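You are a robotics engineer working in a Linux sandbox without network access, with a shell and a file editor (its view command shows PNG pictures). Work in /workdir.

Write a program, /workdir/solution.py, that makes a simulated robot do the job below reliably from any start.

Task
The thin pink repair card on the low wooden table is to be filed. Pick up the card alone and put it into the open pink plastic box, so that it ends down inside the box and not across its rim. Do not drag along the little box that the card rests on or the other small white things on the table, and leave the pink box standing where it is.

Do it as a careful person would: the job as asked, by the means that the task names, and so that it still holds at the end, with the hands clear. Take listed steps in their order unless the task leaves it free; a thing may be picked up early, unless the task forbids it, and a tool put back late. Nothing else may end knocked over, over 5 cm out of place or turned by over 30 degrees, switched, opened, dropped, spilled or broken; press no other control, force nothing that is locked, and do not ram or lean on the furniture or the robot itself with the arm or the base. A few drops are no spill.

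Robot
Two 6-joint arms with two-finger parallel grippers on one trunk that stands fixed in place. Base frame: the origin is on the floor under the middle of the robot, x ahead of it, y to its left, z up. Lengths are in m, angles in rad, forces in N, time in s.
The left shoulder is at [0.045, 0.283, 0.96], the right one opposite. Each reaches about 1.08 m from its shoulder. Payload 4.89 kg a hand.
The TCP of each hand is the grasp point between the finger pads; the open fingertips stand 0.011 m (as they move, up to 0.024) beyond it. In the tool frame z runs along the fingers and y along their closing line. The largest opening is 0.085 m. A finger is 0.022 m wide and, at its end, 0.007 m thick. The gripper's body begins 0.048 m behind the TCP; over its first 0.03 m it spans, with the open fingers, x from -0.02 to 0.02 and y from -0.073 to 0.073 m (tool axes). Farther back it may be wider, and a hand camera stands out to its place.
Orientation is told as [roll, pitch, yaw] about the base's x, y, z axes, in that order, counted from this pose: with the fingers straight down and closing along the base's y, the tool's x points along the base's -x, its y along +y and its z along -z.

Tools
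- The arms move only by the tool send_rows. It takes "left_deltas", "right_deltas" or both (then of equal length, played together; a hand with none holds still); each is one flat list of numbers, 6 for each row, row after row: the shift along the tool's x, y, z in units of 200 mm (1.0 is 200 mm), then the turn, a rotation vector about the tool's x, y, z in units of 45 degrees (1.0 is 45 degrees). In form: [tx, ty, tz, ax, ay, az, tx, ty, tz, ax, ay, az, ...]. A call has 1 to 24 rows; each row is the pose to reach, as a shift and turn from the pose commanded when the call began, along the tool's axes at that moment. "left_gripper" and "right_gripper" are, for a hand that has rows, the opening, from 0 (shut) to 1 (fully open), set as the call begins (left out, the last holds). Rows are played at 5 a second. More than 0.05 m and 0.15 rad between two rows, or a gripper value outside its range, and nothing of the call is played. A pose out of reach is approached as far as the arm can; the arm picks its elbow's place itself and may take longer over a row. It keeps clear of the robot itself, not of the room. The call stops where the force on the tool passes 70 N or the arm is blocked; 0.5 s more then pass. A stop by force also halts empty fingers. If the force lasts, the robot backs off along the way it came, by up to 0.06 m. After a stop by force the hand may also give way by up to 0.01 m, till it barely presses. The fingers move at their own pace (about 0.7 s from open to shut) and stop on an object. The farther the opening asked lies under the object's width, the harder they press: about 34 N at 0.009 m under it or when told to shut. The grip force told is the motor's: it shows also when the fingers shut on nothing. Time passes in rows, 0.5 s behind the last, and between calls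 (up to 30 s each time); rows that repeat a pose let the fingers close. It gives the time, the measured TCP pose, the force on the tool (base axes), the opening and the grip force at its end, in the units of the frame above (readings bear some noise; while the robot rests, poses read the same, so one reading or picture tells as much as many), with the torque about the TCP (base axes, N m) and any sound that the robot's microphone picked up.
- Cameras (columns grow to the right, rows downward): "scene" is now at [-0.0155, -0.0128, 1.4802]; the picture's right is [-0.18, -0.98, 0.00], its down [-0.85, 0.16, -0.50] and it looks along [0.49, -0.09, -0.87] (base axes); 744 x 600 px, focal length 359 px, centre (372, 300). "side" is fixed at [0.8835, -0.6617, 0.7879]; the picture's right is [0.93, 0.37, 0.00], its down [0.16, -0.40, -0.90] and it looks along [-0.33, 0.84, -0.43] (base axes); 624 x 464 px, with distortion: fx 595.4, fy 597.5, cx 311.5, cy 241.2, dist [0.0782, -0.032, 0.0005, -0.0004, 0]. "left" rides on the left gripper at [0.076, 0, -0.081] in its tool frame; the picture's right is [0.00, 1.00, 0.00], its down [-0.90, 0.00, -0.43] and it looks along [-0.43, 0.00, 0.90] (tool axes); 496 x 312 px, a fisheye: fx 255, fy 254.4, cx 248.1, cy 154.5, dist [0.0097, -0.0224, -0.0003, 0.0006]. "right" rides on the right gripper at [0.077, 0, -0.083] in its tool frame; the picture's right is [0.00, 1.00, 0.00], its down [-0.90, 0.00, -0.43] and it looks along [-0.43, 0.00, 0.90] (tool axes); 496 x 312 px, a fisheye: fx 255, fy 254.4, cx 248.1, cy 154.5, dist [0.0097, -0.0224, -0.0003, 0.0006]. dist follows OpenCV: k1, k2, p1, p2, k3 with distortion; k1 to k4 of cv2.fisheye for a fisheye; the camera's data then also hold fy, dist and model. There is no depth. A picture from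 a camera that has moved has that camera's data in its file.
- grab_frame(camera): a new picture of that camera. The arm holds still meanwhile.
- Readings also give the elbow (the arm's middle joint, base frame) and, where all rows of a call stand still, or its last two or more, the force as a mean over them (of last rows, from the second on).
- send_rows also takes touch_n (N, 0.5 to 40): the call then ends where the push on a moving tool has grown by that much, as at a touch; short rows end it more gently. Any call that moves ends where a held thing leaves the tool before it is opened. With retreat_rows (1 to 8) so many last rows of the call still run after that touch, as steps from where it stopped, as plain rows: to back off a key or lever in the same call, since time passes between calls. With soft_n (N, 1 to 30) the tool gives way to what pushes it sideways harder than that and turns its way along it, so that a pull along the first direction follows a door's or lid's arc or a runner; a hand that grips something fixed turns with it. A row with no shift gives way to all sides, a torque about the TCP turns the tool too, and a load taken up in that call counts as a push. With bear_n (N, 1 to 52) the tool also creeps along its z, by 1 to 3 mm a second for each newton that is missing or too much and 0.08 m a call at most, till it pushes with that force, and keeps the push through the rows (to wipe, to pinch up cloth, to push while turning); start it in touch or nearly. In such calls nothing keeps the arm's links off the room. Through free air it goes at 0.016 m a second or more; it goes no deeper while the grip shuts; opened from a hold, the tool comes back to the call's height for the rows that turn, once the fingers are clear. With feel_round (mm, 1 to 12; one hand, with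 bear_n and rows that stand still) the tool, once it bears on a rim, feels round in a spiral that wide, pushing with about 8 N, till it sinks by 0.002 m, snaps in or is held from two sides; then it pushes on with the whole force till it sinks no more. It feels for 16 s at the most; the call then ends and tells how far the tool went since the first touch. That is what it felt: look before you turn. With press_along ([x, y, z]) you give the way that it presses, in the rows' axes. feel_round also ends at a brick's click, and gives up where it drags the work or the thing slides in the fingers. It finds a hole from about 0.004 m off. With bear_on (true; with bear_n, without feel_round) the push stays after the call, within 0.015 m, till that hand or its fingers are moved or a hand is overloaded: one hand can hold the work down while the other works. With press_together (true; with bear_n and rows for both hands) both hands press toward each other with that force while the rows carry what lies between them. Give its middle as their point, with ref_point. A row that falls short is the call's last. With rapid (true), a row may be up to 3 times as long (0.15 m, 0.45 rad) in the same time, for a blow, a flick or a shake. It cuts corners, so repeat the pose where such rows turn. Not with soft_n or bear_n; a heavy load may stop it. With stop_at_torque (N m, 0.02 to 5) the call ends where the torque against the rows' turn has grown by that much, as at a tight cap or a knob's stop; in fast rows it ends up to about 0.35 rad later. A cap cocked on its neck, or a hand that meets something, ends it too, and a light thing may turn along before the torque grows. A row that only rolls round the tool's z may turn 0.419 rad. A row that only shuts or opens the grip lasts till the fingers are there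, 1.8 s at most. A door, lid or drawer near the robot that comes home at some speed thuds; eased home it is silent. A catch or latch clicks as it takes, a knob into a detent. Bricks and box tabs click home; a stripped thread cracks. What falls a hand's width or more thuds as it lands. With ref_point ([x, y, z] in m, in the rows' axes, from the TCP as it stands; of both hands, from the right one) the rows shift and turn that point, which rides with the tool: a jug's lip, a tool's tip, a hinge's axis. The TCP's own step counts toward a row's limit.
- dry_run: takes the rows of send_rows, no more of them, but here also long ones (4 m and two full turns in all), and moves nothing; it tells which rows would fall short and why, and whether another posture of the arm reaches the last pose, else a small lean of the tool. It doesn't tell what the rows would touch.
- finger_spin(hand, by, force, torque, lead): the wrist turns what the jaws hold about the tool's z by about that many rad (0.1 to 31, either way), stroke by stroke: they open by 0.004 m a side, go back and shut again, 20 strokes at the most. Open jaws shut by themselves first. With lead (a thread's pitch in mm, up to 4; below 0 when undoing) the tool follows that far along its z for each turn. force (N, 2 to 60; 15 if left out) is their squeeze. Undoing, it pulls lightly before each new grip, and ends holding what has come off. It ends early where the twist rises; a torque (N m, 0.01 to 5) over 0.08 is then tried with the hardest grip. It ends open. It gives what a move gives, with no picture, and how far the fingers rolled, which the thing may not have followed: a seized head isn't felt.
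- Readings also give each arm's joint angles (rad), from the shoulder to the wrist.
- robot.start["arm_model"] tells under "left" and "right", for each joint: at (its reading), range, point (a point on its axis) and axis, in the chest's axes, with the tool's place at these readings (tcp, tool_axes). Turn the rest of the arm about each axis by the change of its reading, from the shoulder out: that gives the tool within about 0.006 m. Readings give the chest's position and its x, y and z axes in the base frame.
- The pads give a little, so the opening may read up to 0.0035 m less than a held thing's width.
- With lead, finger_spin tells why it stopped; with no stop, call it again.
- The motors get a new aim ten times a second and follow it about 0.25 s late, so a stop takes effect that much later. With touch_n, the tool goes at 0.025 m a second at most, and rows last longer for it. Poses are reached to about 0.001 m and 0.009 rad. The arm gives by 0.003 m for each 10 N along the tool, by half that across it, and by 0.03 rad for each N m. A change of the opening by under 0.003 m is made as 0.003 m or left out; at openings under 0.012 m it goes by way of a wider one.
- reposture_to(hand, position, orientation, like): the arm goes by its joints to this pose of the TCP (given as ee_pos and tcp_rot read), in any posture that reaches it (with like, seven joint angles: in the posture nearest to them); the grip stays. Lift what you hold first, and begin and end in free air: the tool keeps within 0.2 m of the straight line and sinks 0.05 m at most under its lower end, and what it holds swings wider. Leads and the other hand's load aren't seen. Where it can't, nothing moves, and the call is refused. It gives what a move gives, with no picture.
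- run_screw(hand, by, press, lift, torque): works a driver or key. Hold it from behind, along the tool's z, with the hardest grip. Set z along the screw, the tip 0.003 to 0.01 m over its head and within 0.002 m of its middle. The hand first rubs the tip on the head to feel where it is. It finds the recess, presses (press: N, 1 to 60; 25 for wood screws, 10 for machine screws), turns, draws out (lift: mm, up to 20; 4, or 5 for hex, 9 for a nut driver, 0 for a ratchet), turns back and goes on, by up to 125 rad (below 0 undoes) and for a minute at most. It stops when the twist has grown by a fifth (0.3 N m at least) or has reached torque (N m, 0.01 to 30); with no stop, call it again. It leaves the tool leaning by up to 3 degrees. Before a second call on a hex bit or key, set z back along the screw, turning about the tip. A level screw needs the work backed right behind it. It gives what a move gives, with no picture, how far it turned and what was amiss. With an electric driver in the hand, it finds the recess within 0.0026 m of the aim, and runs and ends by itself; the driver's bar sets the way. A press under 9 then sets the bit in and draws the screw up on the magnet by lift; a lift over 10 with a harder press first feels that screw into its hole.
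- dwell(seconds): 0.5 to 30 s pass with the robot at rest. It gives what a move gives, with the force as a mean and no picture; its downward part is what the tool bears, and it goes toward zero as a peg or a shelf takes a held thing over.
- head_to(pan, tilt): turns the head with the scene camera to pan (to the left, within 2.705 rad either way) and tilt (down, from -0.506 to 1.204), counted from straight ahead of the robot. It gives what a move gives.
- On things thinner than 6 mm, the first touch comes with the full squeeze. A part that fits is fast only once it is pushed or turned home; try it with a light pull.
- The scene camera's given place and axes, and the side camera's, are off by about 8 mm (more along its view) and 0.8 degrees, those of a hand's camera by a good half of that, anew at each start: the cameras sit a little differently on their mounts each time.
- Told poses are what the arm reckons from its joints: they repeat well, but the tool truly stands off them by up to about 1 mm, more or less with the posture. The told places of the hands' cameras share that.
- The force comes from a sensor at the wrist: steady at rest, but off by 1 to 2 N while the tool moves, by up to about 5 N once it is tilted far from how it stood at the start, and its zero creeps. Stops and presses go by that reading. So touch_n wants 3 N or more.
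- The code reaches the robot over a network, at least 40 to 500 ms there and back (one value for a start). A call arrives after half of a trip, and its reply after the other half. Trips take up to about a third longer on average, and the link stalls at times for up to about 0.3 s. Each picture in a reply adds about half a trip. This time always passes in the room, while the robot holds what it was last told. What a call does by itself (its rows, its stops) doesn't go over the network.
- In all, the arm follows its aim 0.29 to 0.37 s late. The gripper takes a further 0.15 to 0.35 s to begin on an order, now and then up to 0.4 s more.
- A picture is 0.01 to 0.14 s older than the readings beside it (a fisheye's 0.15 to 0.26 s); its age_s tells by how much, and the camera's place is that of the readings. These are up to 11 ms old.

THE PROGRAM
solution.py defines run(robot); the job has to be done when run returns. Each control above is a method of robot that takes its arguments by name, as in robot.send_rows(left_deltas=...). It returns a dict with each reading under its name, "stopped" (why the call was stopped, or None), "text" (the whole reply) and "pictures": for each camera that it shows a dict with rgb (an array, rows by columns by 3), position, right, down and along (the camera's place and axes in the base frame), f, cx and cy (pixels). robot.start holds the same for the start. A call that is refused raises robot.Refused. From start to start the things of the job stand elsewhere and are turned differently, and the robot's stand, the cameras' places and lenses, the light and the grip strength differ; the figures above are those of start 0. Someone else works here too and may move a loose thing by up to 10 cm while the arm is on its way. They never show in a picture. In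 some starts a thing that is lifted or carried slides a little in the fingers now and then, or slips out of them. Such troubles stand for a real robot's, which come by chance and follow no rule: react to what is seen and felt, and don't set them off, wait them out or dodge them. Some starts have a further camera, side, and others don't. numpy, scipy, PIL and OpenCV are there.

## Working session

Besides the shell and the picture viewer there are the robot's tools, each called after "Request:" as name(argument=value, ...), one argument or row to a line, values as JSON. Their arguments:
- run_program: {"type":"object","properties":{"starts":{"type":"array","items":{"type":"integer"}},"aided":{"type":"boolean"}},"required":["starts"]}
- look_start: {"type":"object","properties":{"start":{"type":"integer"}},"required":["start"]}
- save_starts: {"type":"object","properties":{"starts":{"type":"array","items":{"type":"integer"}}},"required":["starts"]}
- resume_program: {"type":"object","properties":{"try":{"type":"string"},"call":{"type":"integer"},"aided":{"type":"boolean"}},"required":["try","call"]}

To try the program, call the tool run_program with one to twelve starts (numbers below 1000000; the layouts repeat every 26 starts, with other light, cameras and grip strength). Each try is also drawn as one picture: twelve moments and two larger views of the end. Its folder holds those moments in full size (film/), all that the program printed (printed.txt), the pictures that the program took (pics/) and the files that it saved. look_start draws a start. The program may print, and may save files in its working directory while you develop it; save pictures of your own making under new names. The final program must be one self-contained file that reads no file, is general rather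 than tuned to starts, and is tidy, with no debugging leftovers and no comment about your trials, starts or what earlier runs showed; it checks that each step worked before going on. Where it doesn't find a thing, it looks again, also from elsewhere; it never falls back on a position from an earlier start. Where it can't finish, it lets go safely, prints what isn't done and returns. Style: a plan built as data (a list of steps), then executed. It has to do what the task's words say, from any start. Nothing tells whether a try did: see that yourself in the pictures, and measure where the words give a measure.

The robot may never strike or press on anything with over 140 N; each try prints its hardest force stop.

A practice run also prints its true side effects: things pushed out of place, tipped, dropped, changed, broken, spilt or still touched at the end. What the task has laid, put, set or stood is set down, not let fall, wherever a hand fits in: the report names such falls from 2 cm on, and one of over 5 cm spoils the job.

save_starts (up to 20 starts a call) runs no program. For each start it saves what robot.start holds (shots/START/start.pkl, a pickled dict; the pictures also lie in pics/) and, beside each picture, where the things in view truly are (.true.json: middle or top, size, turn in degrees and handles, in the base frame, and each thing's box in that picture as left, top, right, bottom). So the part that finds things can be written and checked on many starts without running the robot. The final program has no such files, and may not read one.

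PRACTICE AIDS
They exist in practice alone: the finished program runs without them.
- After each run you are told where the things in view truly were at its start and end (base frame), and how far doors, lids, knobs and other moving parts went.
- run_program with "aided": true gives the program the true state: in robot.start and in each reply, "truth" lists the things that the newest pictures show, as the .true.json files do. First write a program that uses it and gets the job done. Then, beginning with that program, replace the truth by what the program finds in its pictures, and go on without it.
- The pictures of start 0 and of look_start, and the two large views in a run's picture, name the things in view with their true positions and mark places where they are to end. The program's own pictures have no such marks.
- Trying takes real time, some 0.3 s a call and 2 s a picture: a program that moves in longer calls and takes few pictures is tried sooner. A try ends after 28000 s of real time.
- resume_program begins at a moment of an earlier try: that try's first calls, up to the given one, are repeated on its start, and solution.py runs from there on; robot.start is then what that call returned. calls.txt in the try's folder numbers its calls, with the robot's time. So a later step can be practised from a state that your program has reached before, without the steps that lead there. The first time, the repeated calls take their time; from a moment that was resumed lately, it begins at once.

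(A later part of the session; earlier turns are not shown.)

```bash
cd /workdir; for d in $(ls -d runs/* | tail -3); do echo $d; grep -E "SEE|STOP|PLAN|MOVED|Error" $d/printed.txt | cut -c1-200; done
```

```text
runs/007_start18
SEE box card [0.577, 0.132, 0.33] 45.0 0 in tool [-151.6 -217.9   55.8] box [0.831, 0.011, 0.304] 135.0 tack [0.577, 0.132, 0.313] w 0.0853
SEE both card [0.577, 0.132, 0.33] 45.0 0 in tool [ -37.2 -133.4  177.9] box [0.831, 0.011, 0.304] 135.0 tack [0.577, 0.132, 0.313] w 0.0853
SEE top card [0.577, 0.132, 0.33] 45.0 0 in tool [ 13.4   0.3 128.6] box [0.831, 0.011, 0.304] 135.0 tack [0.577, 0.132, 0.313] w 0.0853
SEE low card [0.577, 0.132, 0.33] 45.0 0 in tool [ 18.5  -0.2 107.3] box [0.831, 0.011, 0.304] 135.0 tack [0.577, 0.132, 0.313] w 0.0165
SEE pinch1 card [0.577, 0.132, 0.334] 45.0 1 in tool [-6.2  1.3 75.4] box [0.831, 0.011, 0.304] 135.0 tack [0.577, 0.132, 0.313] w 0.002
SEE low2 card [0.574, 0.123, 0.33] 36.0 0 in tool [  8.5   2.4 113.3] box [0.831, 0.011, 0.304] 135.0 tack [0.577, 0.132, 0.313] w 0.016
STOP stopped in row 1 (right hand): the force on the tool changed by as much as was asked; the commanded pose now lies on the row's line, as far along as the tool got
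SEE pinch2 card [0.567, 0.147, 0.335] 38.0 1 in tool [-3.2  2.2 86.8] box [0.831, 0.011, 0.304] 135.0 tack [0.577, 0.147, 0.313] w 0.0015
SEE lifted card [0.566, 0.148, 0.404] 38.0 1 in tool [-2.7  3.1 86.6] box [0.831, 0.011, 0.304] 135.0 tack [0.577, 0.147, 0.313] w 0.0015
PLAN xy [-3.3  0. ] psi,dl,th [ 0.  0. 47.] gap 3 marg [22.8  9.1  9.1  9.9]
SEE carried card [0.842, -0.003, 0.41] -32.0 12 in tool [-3.6  3.4 88.6] box [0.831, 0.011, 0.304] 135.0 tack [0.577, 0.147, 0.313] w 0.0015
SEE hover card [0.867, 0.01, 0.429] -41.0 44 in tool [-2.8  4.3 88.6] box [0.831, 0.011, 0.304] 135.0 tack [0.577, 0.147, 0.313] w 0.0015
SEE down card [0.878, 0.002, 0.38] -37.0 29 in tool [ 7.8 34.1 79.8] box [0.856, 0.003, 0.304] 128.0 tack [0.577, 0.147, 0.313] w 0.0045
SEE open card [0.877, 0.003, 0.377] -38.0 26 in tool [ 8.6 32.8 79.8] box [0.856, 0.003, 0.304] 128.0 tack [0.577, 0.147, 0.313] w 0.012
SEE off card [0.865, 0.01, 0.305] -51.0 0 in tool [-25.2 -27.3 145.7] box [0.857, 0.003, 0.304] 128.0 tack [0.577, 0.147, 0.313] w 0.012
SEE end card [0.865, 0.01, 0.305] -51.0 0 in tool [ -9.2  14.4 211.5] box [0.857, 0.003, 0.304] 128.0 tack [0.577, 0.147, 0.313] w 0.0853
runs/007_start4
SEE box card [0.612, 0.167, 0.33] 45.0 0 in tool [-175.8 -250.9   40.4] box [0.907, 0.026, 0.304] 46.0 tack [0.612, 0.167, 0.313] w 0.0851
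SEE both card [0.612, 0.167, 0.33] 45.0 0 in tool [ -40.7 -155.9  171.9] box [0.907, 0.026, 0.304] 46.0 tack [0.612, 0.167, 0.313] w 0.0851
SEE top card [0.612, 0.167, 0.33] 45.0 0 in tool [ 13.4   0.8 127.9] box [0.907, 0.026, 0.304] 46.0 tack [0.612, 0.167, 0.313] w 0.0851
SEE low card [0.612, 0.167, 0.33] 45.0 0 in tool [ 18.2  -0.  107.9] box [0.907, 0.026, 0.304] 46.0 tack [0.612, 0.167, 0.313] w 0.0164
SEE pinch1 card [0.613, 0.167, 0.333] 45.0 2 in tool [-7.   1.1 76.2] box [0.907, 0.026, 0.304] 46.0 tack [0.612, 0.167, 0.313] w 0.002
SEE low2 card [0.599, 0.161, 0.33] 45.0 0 in tool [ 17.1   1.3 109.3] box [0.907, 0.026, 0.304] 46.0 tack [0.612, 0.167, 0.313] w 0.016
SEE pinch2 card [0.599, 0.161, 0.33] 45.0 0 in tool [-5.9 -9.7 98.8] box [0.907, 0.026, 0.304] 46.0 tack [0.612, 0.167, 0.313] w 0.0
SEE lifted card [0.599, 0.161, 0.33] 45.0 0 in tool [ -6.  -71.6  71.6] box [0.907, 0.026, 0.304] 46.0 tack [0.612, 0.167, 0.313] w 0.0
PLAN xy [-5.2  5.8] psi,dl,th [ 7. 24. 43.] gap 12 marg [3.6 3.6 3.6 3.7]
SEE carried card [0.599, 0.161, 0.33] 45.0 0 in tool [ 229.4 -128.9  -93.8] box [0.907, 0.026, 0.304] 46.0 tack [0.612, 0.167, 0.313] w 0.0
SEE hover card [0.599, 0.161, 0.33] 45.0 0 in tool [308.4 -58.1 -64.1] box [0.907, 0.026, 0.304] 46.0 tack [0.612, 0.167, 0.313] w 0.0
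SEE down card [0.599, 0.161, 0.33] 45.0 0 in tool [ 271.6    1.6 -108.6] box [0.907, 0.026, 0.304] 46.0 tack [0.612, 0.167, 0.313] w 0.0
SEE open card [0.599, 0.161, 0.33] 45.0 0 in tool [ 271.5    1.5 -108.6] box [0.907, 0.026, 0.304] 46.0 tack [0.612, 0.167, 0.313] w 0.0121
SEE off card [0.599, 0.161, 0.33] 45.0 0 in tool [273.2   1.9 -69.8] box [0.907, 0.026, 0.304] 46.0 tack [0.612, 0.167, 0.313] w 0.0121
SEE end card [0.599, 0.161, 0.33] 45.0 0 in tool [-183.6 -253.2   28.9] box [0.907, 0.026, 0.304] 46.0 tack [0.612, 0.167, 0.313] w 0.0851
runs/007_start5
SEE box card [0.648, 0.061, 0.33] 45.0 0 in tool [-170.1 -246.9   41.7] box [0.936, -0.078, 0.304] -41.0 tack [0.648, 0.061, 0.313] w 0.0853
SEE both card [0.648, 0.061, 0.33] 45.0 0 in tool [ -39.1 -151.5  175.6] box [0.936, -0.078, 0.304] -41.0 tack [0.648, 0.061, 0.313] w 0.0853
SEE top card [0.648, 0.061, 0.33] 45.0 0 in tool [ 11.3   0.  127. ] box [0.936, -0.078, 0.304] -41.0 tack [0.648, 0.061, 0.313] w 0.0853
SEE low card [0.648, 0.061, 0.33] 45.0 0 in tool [1.850e+01 1.000e-01 1.084e+02] box [0.936, -0.078, 0.304] -41.0 tack [0.648, 0.061, 0.313] w 0.016
SEE pinch1 card [0.648, 0.061, 0.334] 45.0 1 in tool [-5.1  1.8 74.8] box [0.936, -0.078, 0.304] -41.0 tack [0.648, 0.061, 0.313] w 0.002
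SEE low2 card [0.632, 0.056, 0.33] 15.0 0 in tool [ 20.1   0.2 107.8] box [0.936, -0.078, 0.304] -41.0 tack [0.648, 0.061, 0.313] w 0.016
SEE pinch2 card [0.633, 0.056, 0.333] 15.0 3 in tool [-15.7   0.1  65.1] box [0.936, -0.078, 0.304] -41.0 tack [0.648, 0.061, 0.313] w 0.0024
SEE lifted card [0.631, 0.057, 0.403] 15.0 3 in tool [-16.   -0.3  64.9] box [0.936, -0.078, 0.304] -41.0 tack [0.648, 0.061, 0.313] w 0.0024
PLAN xy [-3.8 -2.8] psi,dl,th [ 1. -7. 48.] gap 3 marg [8.4 8.4 8.3 8.8]
SEE carried card [0.922, -0.11, 0.412] -30.0 15 in tool [-15.5   0.2  64.8] box [0.936, -0.078, 0.304] -41.0 tack [0.648, 0.061, 0.313] w 0.0024
SEE hover card [0.946, -0.094, 0.438] -36.0 48 in tool [-15.   -0.2  64.4] box [0.936, -0.078, 0.304] -41.0 tack [0.648, 0.061, 0.313] w 0.0024
SEE down card [0.947, -0.097, 0.356] -40.0 48 in tool [-18.7   0.2  65.1] box [0.936, -0.078, 0.304] -41.0 tack [0.648, 0.061, 0.313] w 0.0024
SEE open card [0.945, -0.095, 0.351] -41.0 48 in tool [-20.2  -4.9  66.2] box [0.936, -0.078, 0.304] -41.0 tack [0.648, 0.061, 0.313] w 0.0119
SEE off card [0.928, -0.085, 0.305] -38.0 0 in tool [-40.4 -49.9 113. ] box [0.936, -0.078, 0.304] -41.0 tack [0.648, 0.061, 0.313] w 0.0119
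SEE end card [0.928, -0.085, 0.305] -38.0 0 in tool [-37.8   2.4 185. ] box [0.936, -0.078, 0.304] -41.0 tack [0.648, 0.061, 0.313] w 0.0853
```

```bash
cd /workdir && ls && cat dev/lib.py && cat dev/a1.py
```

```text
cam.py
dev
kin.py
m_left.png
m_scene.png
m_side.png
mont.py
o.png
o2.png
opt.py
opt2.py
pics
r1.py
runs
sheet.py
shots
solution.py
start0
summ.py
import numpy as np, pickle, time
from scipy.spatial.transform import Rotation as Rot
R0=np.diag([-1.,1,-1]); UP=np.array([0,0,1.])
U=np.array([1,1,0])/2**.5; V=np.array([1,-1,0])/2**.5
def tool(az,pitch,roll=0.):
    """z at azimuth/pitch (deg); roll 0: camera (x) on the left; roll 90: camera on top; -90 camera below/behind"""
    a,p=np.radians([az,pitch]); z=np.array([np.cos(a)*np.cos(p),np.sin(a)*np.cos(p),-np.sin(p)])
    x=np.array([-np.sin(a),np.cos(a),0]); y=np.cross(z,x)
    return np.c_[x,y,z]@Rot.from_euler('z',roll,degrees=True).as_matrix()
class Arm:
    def __init__(s,robot,side='right'): s.r=robot; s.side=side; s.last=robot.start; s.log=[]
    def pose(s):
        return np.array(s.last[s.side+'_ee_pos']),Rot.from_euler('xyz',s.last[s.side+'_tcp_rot']).as_matrix()@R0
    def go(s,p,R=None,grip=None,step=.04,turn=.13,**kw):
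        p=np.asarray(p,float)
        while True:
            p0,Ra=s.pose(); Rb=Ra if R is None else R
            d=Ra.T@(p-p0); w=Rot.from_matrix(Ra.T@Rb).as_rotvec()
            n=max(1,int(np.ceil(max(np.linalg.norm(d)/step,np.linalg.norm(w)/turn))))
            rows=[np.r_[d*k/n/.2,w*k/n/(np.pi/4)] for k in range(1,min(n,24)+1)]
            a={s.side+'_deltas':[float(x) for x in np.ravel(rows)]}
            if grip is not None: a[s.side+'_gripper']=grip
            s.last=s.r.send_rows(**a,**kw)
            if s.last['stopped']: print('STOP',s.last['stopped']); break
            if n<=24: break
        p0,Ra=s.pose()
        print('go',np.round(p,4),'err',np.round((p0-p)*1e3,1),'rot',np.round(np.degrees(Rot.from_matrix(Ra.T@Rb).as_rotvec()),2),'F',s.last[s.side+'_wrist_force'],'w',s.last[s.side+'_grip_width'],s.last[s.side+'_finger_force'],'q',s.last[s.side+'_joint angles'],list(s.last.get('pictures',{})))
        return s.last
    def grip(s,g,n=6):
        s.last=s.r.send_rows(**{s.side+'_deltas':[0.]*6*n,s.side+'_gripper':g})
        print('grip',g,'F',s.last[s.side+'_wrist_force'],'w',s.last[s.side+'_grip_width'],s.last[s.side+'_finger_force'])
    def snap(s,*cams):
        for c in cams:
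            o=s.r.grab_frame(camera=c); s.log.append((c,o))
    def save(s,name): pickle.dump(s.log,open(name,'wb'))
def thing(robot,name):
    T=robot.start['truth']
    if isinstance(T,dict): T=T.get('things',T)
    return [t for t in T if t['name']==name][0]
B=np.array([.06,-.42,.96]); A2,A3,D4,D5,D6=.425,.392,.134,.1,.242
def ik(p,R,flip=True):
    z=R[...,2]; w=p-D6*z-B; r=np.hypot(w[...,0],w[...,1])
    q1=np.arctan2(w[...,1],w[...,0])-np.arcsin(D4/r)
    e=np.stack([np.cos(q1),np.sin(q1),0*q1],-1); n=np.stack([-np.sin(q1),np.cos(q1),0*q1],-1)
    d=np.cross(z,n); s=np.linalg.norm(d,axis=-1,keepdims=True); sg=-1 if flip else 1; d=sg*d/s
    q6=sg*np.arccos((z*n).sum(-1))
    w1=w-D5*d; a=(w1*e).sum(-1); h=w1[...,2]; L=np.hypot(a,h)
    q4=np.arccos(np.clip((L*L-A2**2-A3**2)/(2*A2*A3),-1,1))
    q2=np.arctan2(a,h)-np.arctan2(A3*np.sin(q4),A2+A3*np.cos(q4))
    q5=q2+q4+np.pi/2-np.arctan2((d*e).sum(-1),d[...,2]); q5=(q5+1.33)%(2*np.pi)-1.33
    q7=np.arctan2((d*R[...,1]).sum(-1),-(d*R[...,0]).sum(-1))
    el=np.array([A2*np.sin(1.955),A2*np.cos(1.955)])
    m=np.where(np.arctan2(a,h)>1.955,A3-np.hypot(a-el[0],h-el[1]),A2+A3-L)
    return np.stack([q1,q2,0*q1,q4,q5,q6,q7],-1),m
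def repost(a,p,R,flip=True):
    q,m=ik(np.array(p),R,flip)
    a.last=a.r.reposture_to(hand=a.side,position=[float(x) for x in p],orientation=[float(x) for x in Rot.from_matrix(R@R0).as_euler('xyz')],like=[float(x) for x in q])
    print('repost',np.round(q,2),a.last['right_joint angles'],a.last['stopped'],a.last['clock'])
def hz(az): return np.array([np.cos(np.radians(az)),np.sin(np.radians(az)),0])
def tr(a,more=(),name='index card'):
    T=a.log[-1][1]['truth']
    print('  truth',[(t['name'],t['centre'],t['yaw'],t['tilt'],t['foot_top_z']) for t in T if t['name'] in(name,)+more])
S=np.array([0,.008,.03,.037,.044,.052,.0645,.08,.1]); H=np.array([.008,.013,.0135,.017,.030,.037,.047,.060,.061])
def hand(w):
    s=np.r_[0,.008,.02,.03,.037,.041,.044,.052,.06,.07,.08,.1]; h=np.interp(s,S,H)+w/2; xw=np.where(s<.035,.011,.018)
    P=[np.c_[k*xw,j*h,.024-s] for k in(-1,1) for j in (-1,1)]
    P.append([[.09,-.025,-.06],[.09,.025,-.06],[.1,-.025,-.1],[-.06,-.025,-.07],[-.06,.025,-.07]])
    return np.vstack(P)
CARD=np.array([[a*.0635,b*.038,0] for a,b in((1,1),(1,-1),(-1,1),(-1,-1),(0,1),(0,-1),(-.5,1),(-.5,-1))])
def clear(P):
    t=np.clip(P[...,2]/.063,0,1); a=.073+.006*t; b=.058+.005*t
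    x,y=np.abs(P[...,0])/a,np.abs(P[...,1])/b; n=6
    rho=(x**n+y**n)**(1/n)+1e-9; g=np.hypot((x/rho)**(n-1)/a,(y/rho)**(n-1)/b)+1e-9
    return np.maximum((1-rho)/g,P[...,2]-.063)
def rz(a): return Rot.from_rotvec(np.outer(a,[0,0,1])).as_matrix()
def release(X,pt,Rt,b,yaw):
    x,y,psi,dl,th,gap=X.T
    Rf=rz(psi); flat=np.einsum('nij,kj->nki',Rf,CARD)+np.c_[x,y,0*x][:,None]
    d=np.c_[np.cos(psi+dl),np.sin(psi+dl),0*x]; piv=flat[np.arange(len(x)),np.einsum('nki,ni->nk',flat,d).argmax(1)]
    T=Rot.from_rotvec(np.cross([0,0,1],d)*th[:,None]).as_matrix()
    Rc=T@Rf; pc=piv+np.einsum('nij,nj->ni',T,np.c_[x,y,0*x]-piv)+np.outer(gap,[0,0,1])
    card=np.einsum('nij,kj->nki',Rc,CARD)+pc[:,None]
    R=Rc@Rt; p=pc+Rc@pt
    hp=np.einsum('nij,kj->nki',R,hand(.012))+p[:,None]
    Rb=rz([np.radians(yaw)])[0]
    m=ik(p@Rb.T+b,Rb@R)[1]
    return np.c_[m+.003,clear(card).min(1)-.003,clear(flat).min(1)+.004,clear(hp).min(1)+.002],p@Rb.T+b,Rb@R
def best(f,mu,sd,lo,hi,n=1500,it=14):
    rng=np.random.default_rng(0); C=np.diag(np.square(sd))
    for _ in range(it):
        X=np.clip(rng.multivariate_normal(mu,C,n),lo,hi); v=f(X); o=np.argsort(-v)[:n//15]
        mu=X[o].mean(0); C=1.5*np.cov(X[o].T)
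    return X[o[0]]
def view(target,az,pitch,roll,dist):
    R=tool(az,pitch,roll); look=R@np.array([-np.sin(np.radians(17)),0,np.cos(np.radians(17))])
    return target-dist*look-R@np.array([.077,0,-.083]),R
def run(robot):
    a=Arm(robot); st={}
    def see(tag,*cams):
        for cm in cams:
            o=robot.grab_frame(camera=cm); p,R=a.pose()
            for t in o['truth']: st[t['name']]=t
            a.log.append(dict(tag=tag,cam=cm,pic=o['pictures'][cm],truth=o['truth'],p=p,R=R,w=a.last['right_grip_width']))
        t=st['index card']; k=st['pink box']
        print('SEE',tag,'card',t['centre'],t['yaw'],t['tilt'],'in tool',np.round(R.T@(np.array(t['centre'])-p)*1e3,1),'box',k['top'],k['yaw'],'tack',st.get('empty tack box',{}).get('centre'),'w',a.last['right_grip_width'])
        return np.array(t['centre']),(t['yaw']+45)%180-45,np.array(k['top']),(k['yaw']+90)%180-90
    for t in robot.start['truth']: st[t['name']]=t
    c=np.array(st['index card']['centre']); b=np.array(st['pink box']['top'])
    repost(a,[.55,-.22,.6],tool(35,30,90))
    a.go(*view(b+[0,0,.06],25,50,90,.24)); c,cy,b,yaw=see('box','right')
    a.go(*view((b+c)/2,45,40,90,.32)); c,cy,b,yaw=see('both','right')
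    a.go(*view(c,45,45,90,.22)); c,cy,b,yaw=see('top','right')
    a.go(*view(c,45,30,0,.2),grip=.19); c,cy,b,yaw=see('low','right')
    phi,ty,turn=(-18,.019,0) if yaw>0 else (40,-.014,-30)
    def pinch(c,cy,phi,tx,ty):
        R=tool(cy+phi,3); tip=c+tx*hz(cy)+ty*hz(cy+90); p=tip-.024*R[:,2]
        a.go(p-.045*hz(cy+phi)+[0,0,.03],R); a.go(p-.03*hz(cy+phi),R); a.go(p,R,touch_n=4)
        a.go(p+[0,0,.005],R); a.grip(0,1)
        return p+[0,0,.005],R
    p,R=pinch(c,cy,0,-.0635+.012,.006); see('pinch1','right')
    c2=c-.014*U-.006*V
    for f in (.33,.67,1):
        T=rz([np.radians(turn*f)])[0]; p2=c+(c2-c)*f+T@(p-c); a.go(p2,T@R)
    a.grip(.19,1); a.go(p2-[0,0,.005]); a.go(p2-[0,0,.005]-.04*hz(cy+turn))
    a.go(*view(c2,45,30,0,.2)); c,cy,b,yaw=see('low2','right','scene')
    tx=-.0635+.025*np.cos(np.radians(phi))+(.003 if phi>0 else 0)
    p,R=pinch(c,cy,phi,tx,ty); see('pinch2','right')
    Rt=tool(phi,0); pt=np.array([tx,ty,0])-.024*Rt[:,2]
    a.go(p+[0,0,.07],R); see('lifted','right','scene','left')
    f=lambda X:release(X,pt,Rt,b,yaw)[0]
    def score(X):
        m=np.minimum(f(X),.012); return m.min(1)+.05*m.mean(1)-.002*X[:,4]-.003*abs(X[:,3])-.15*X[:,5]
    x=best(score,np.array([0,0,0,0,.7,.006]),[.01,.01,.25,.6,.3,.005],[-1,-1,-2,-2,0,.003],[1,1,2,2,1.4,.012])
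    m,pr,Rr=[k[0] for k in release(x[None],pt,Rt,b,yaw)]
    print('PLAN xy',np.round(x[:2]*1e3,1),'psi,dl,th',np.round(np.degrees(x[2:5])),'gap %.0f'%(x[5]*1e3),'marg',np.round(m*1e3,1))
    Rm=tool(np.degrees(np.arctan2(Rr[1,2],Rr[0,2])),15); pm=pr-.04*hz(20); pm[2]=.43
    a.go(pm,Rm); c,cy,b2,yaw2=see('carried','right','scene','left')
    if np.linalg.norm(b2-b)>.003: print('BOX MOVED'); pr=pr+b2-b
    a.go(pr+[0,0,.08],Rr); see('hover','right')
    a.go(pr+[0,0,.02],Rr); a.go(pr,Rr,touch_n=4); see('down','right')
    a.grip(.14,1); see('open','right')
    a.go(pr-.035*Rr[:,2],Rr,step=.005); see('off','right')
    a.go(pr-.035*Rr[:,2]+[0,0,.05],Rr)
    a.go(*view(b+[0,0,.06],25,50,90,.24),grip=1); see('end','right')
    a.save('e.pkl')
```

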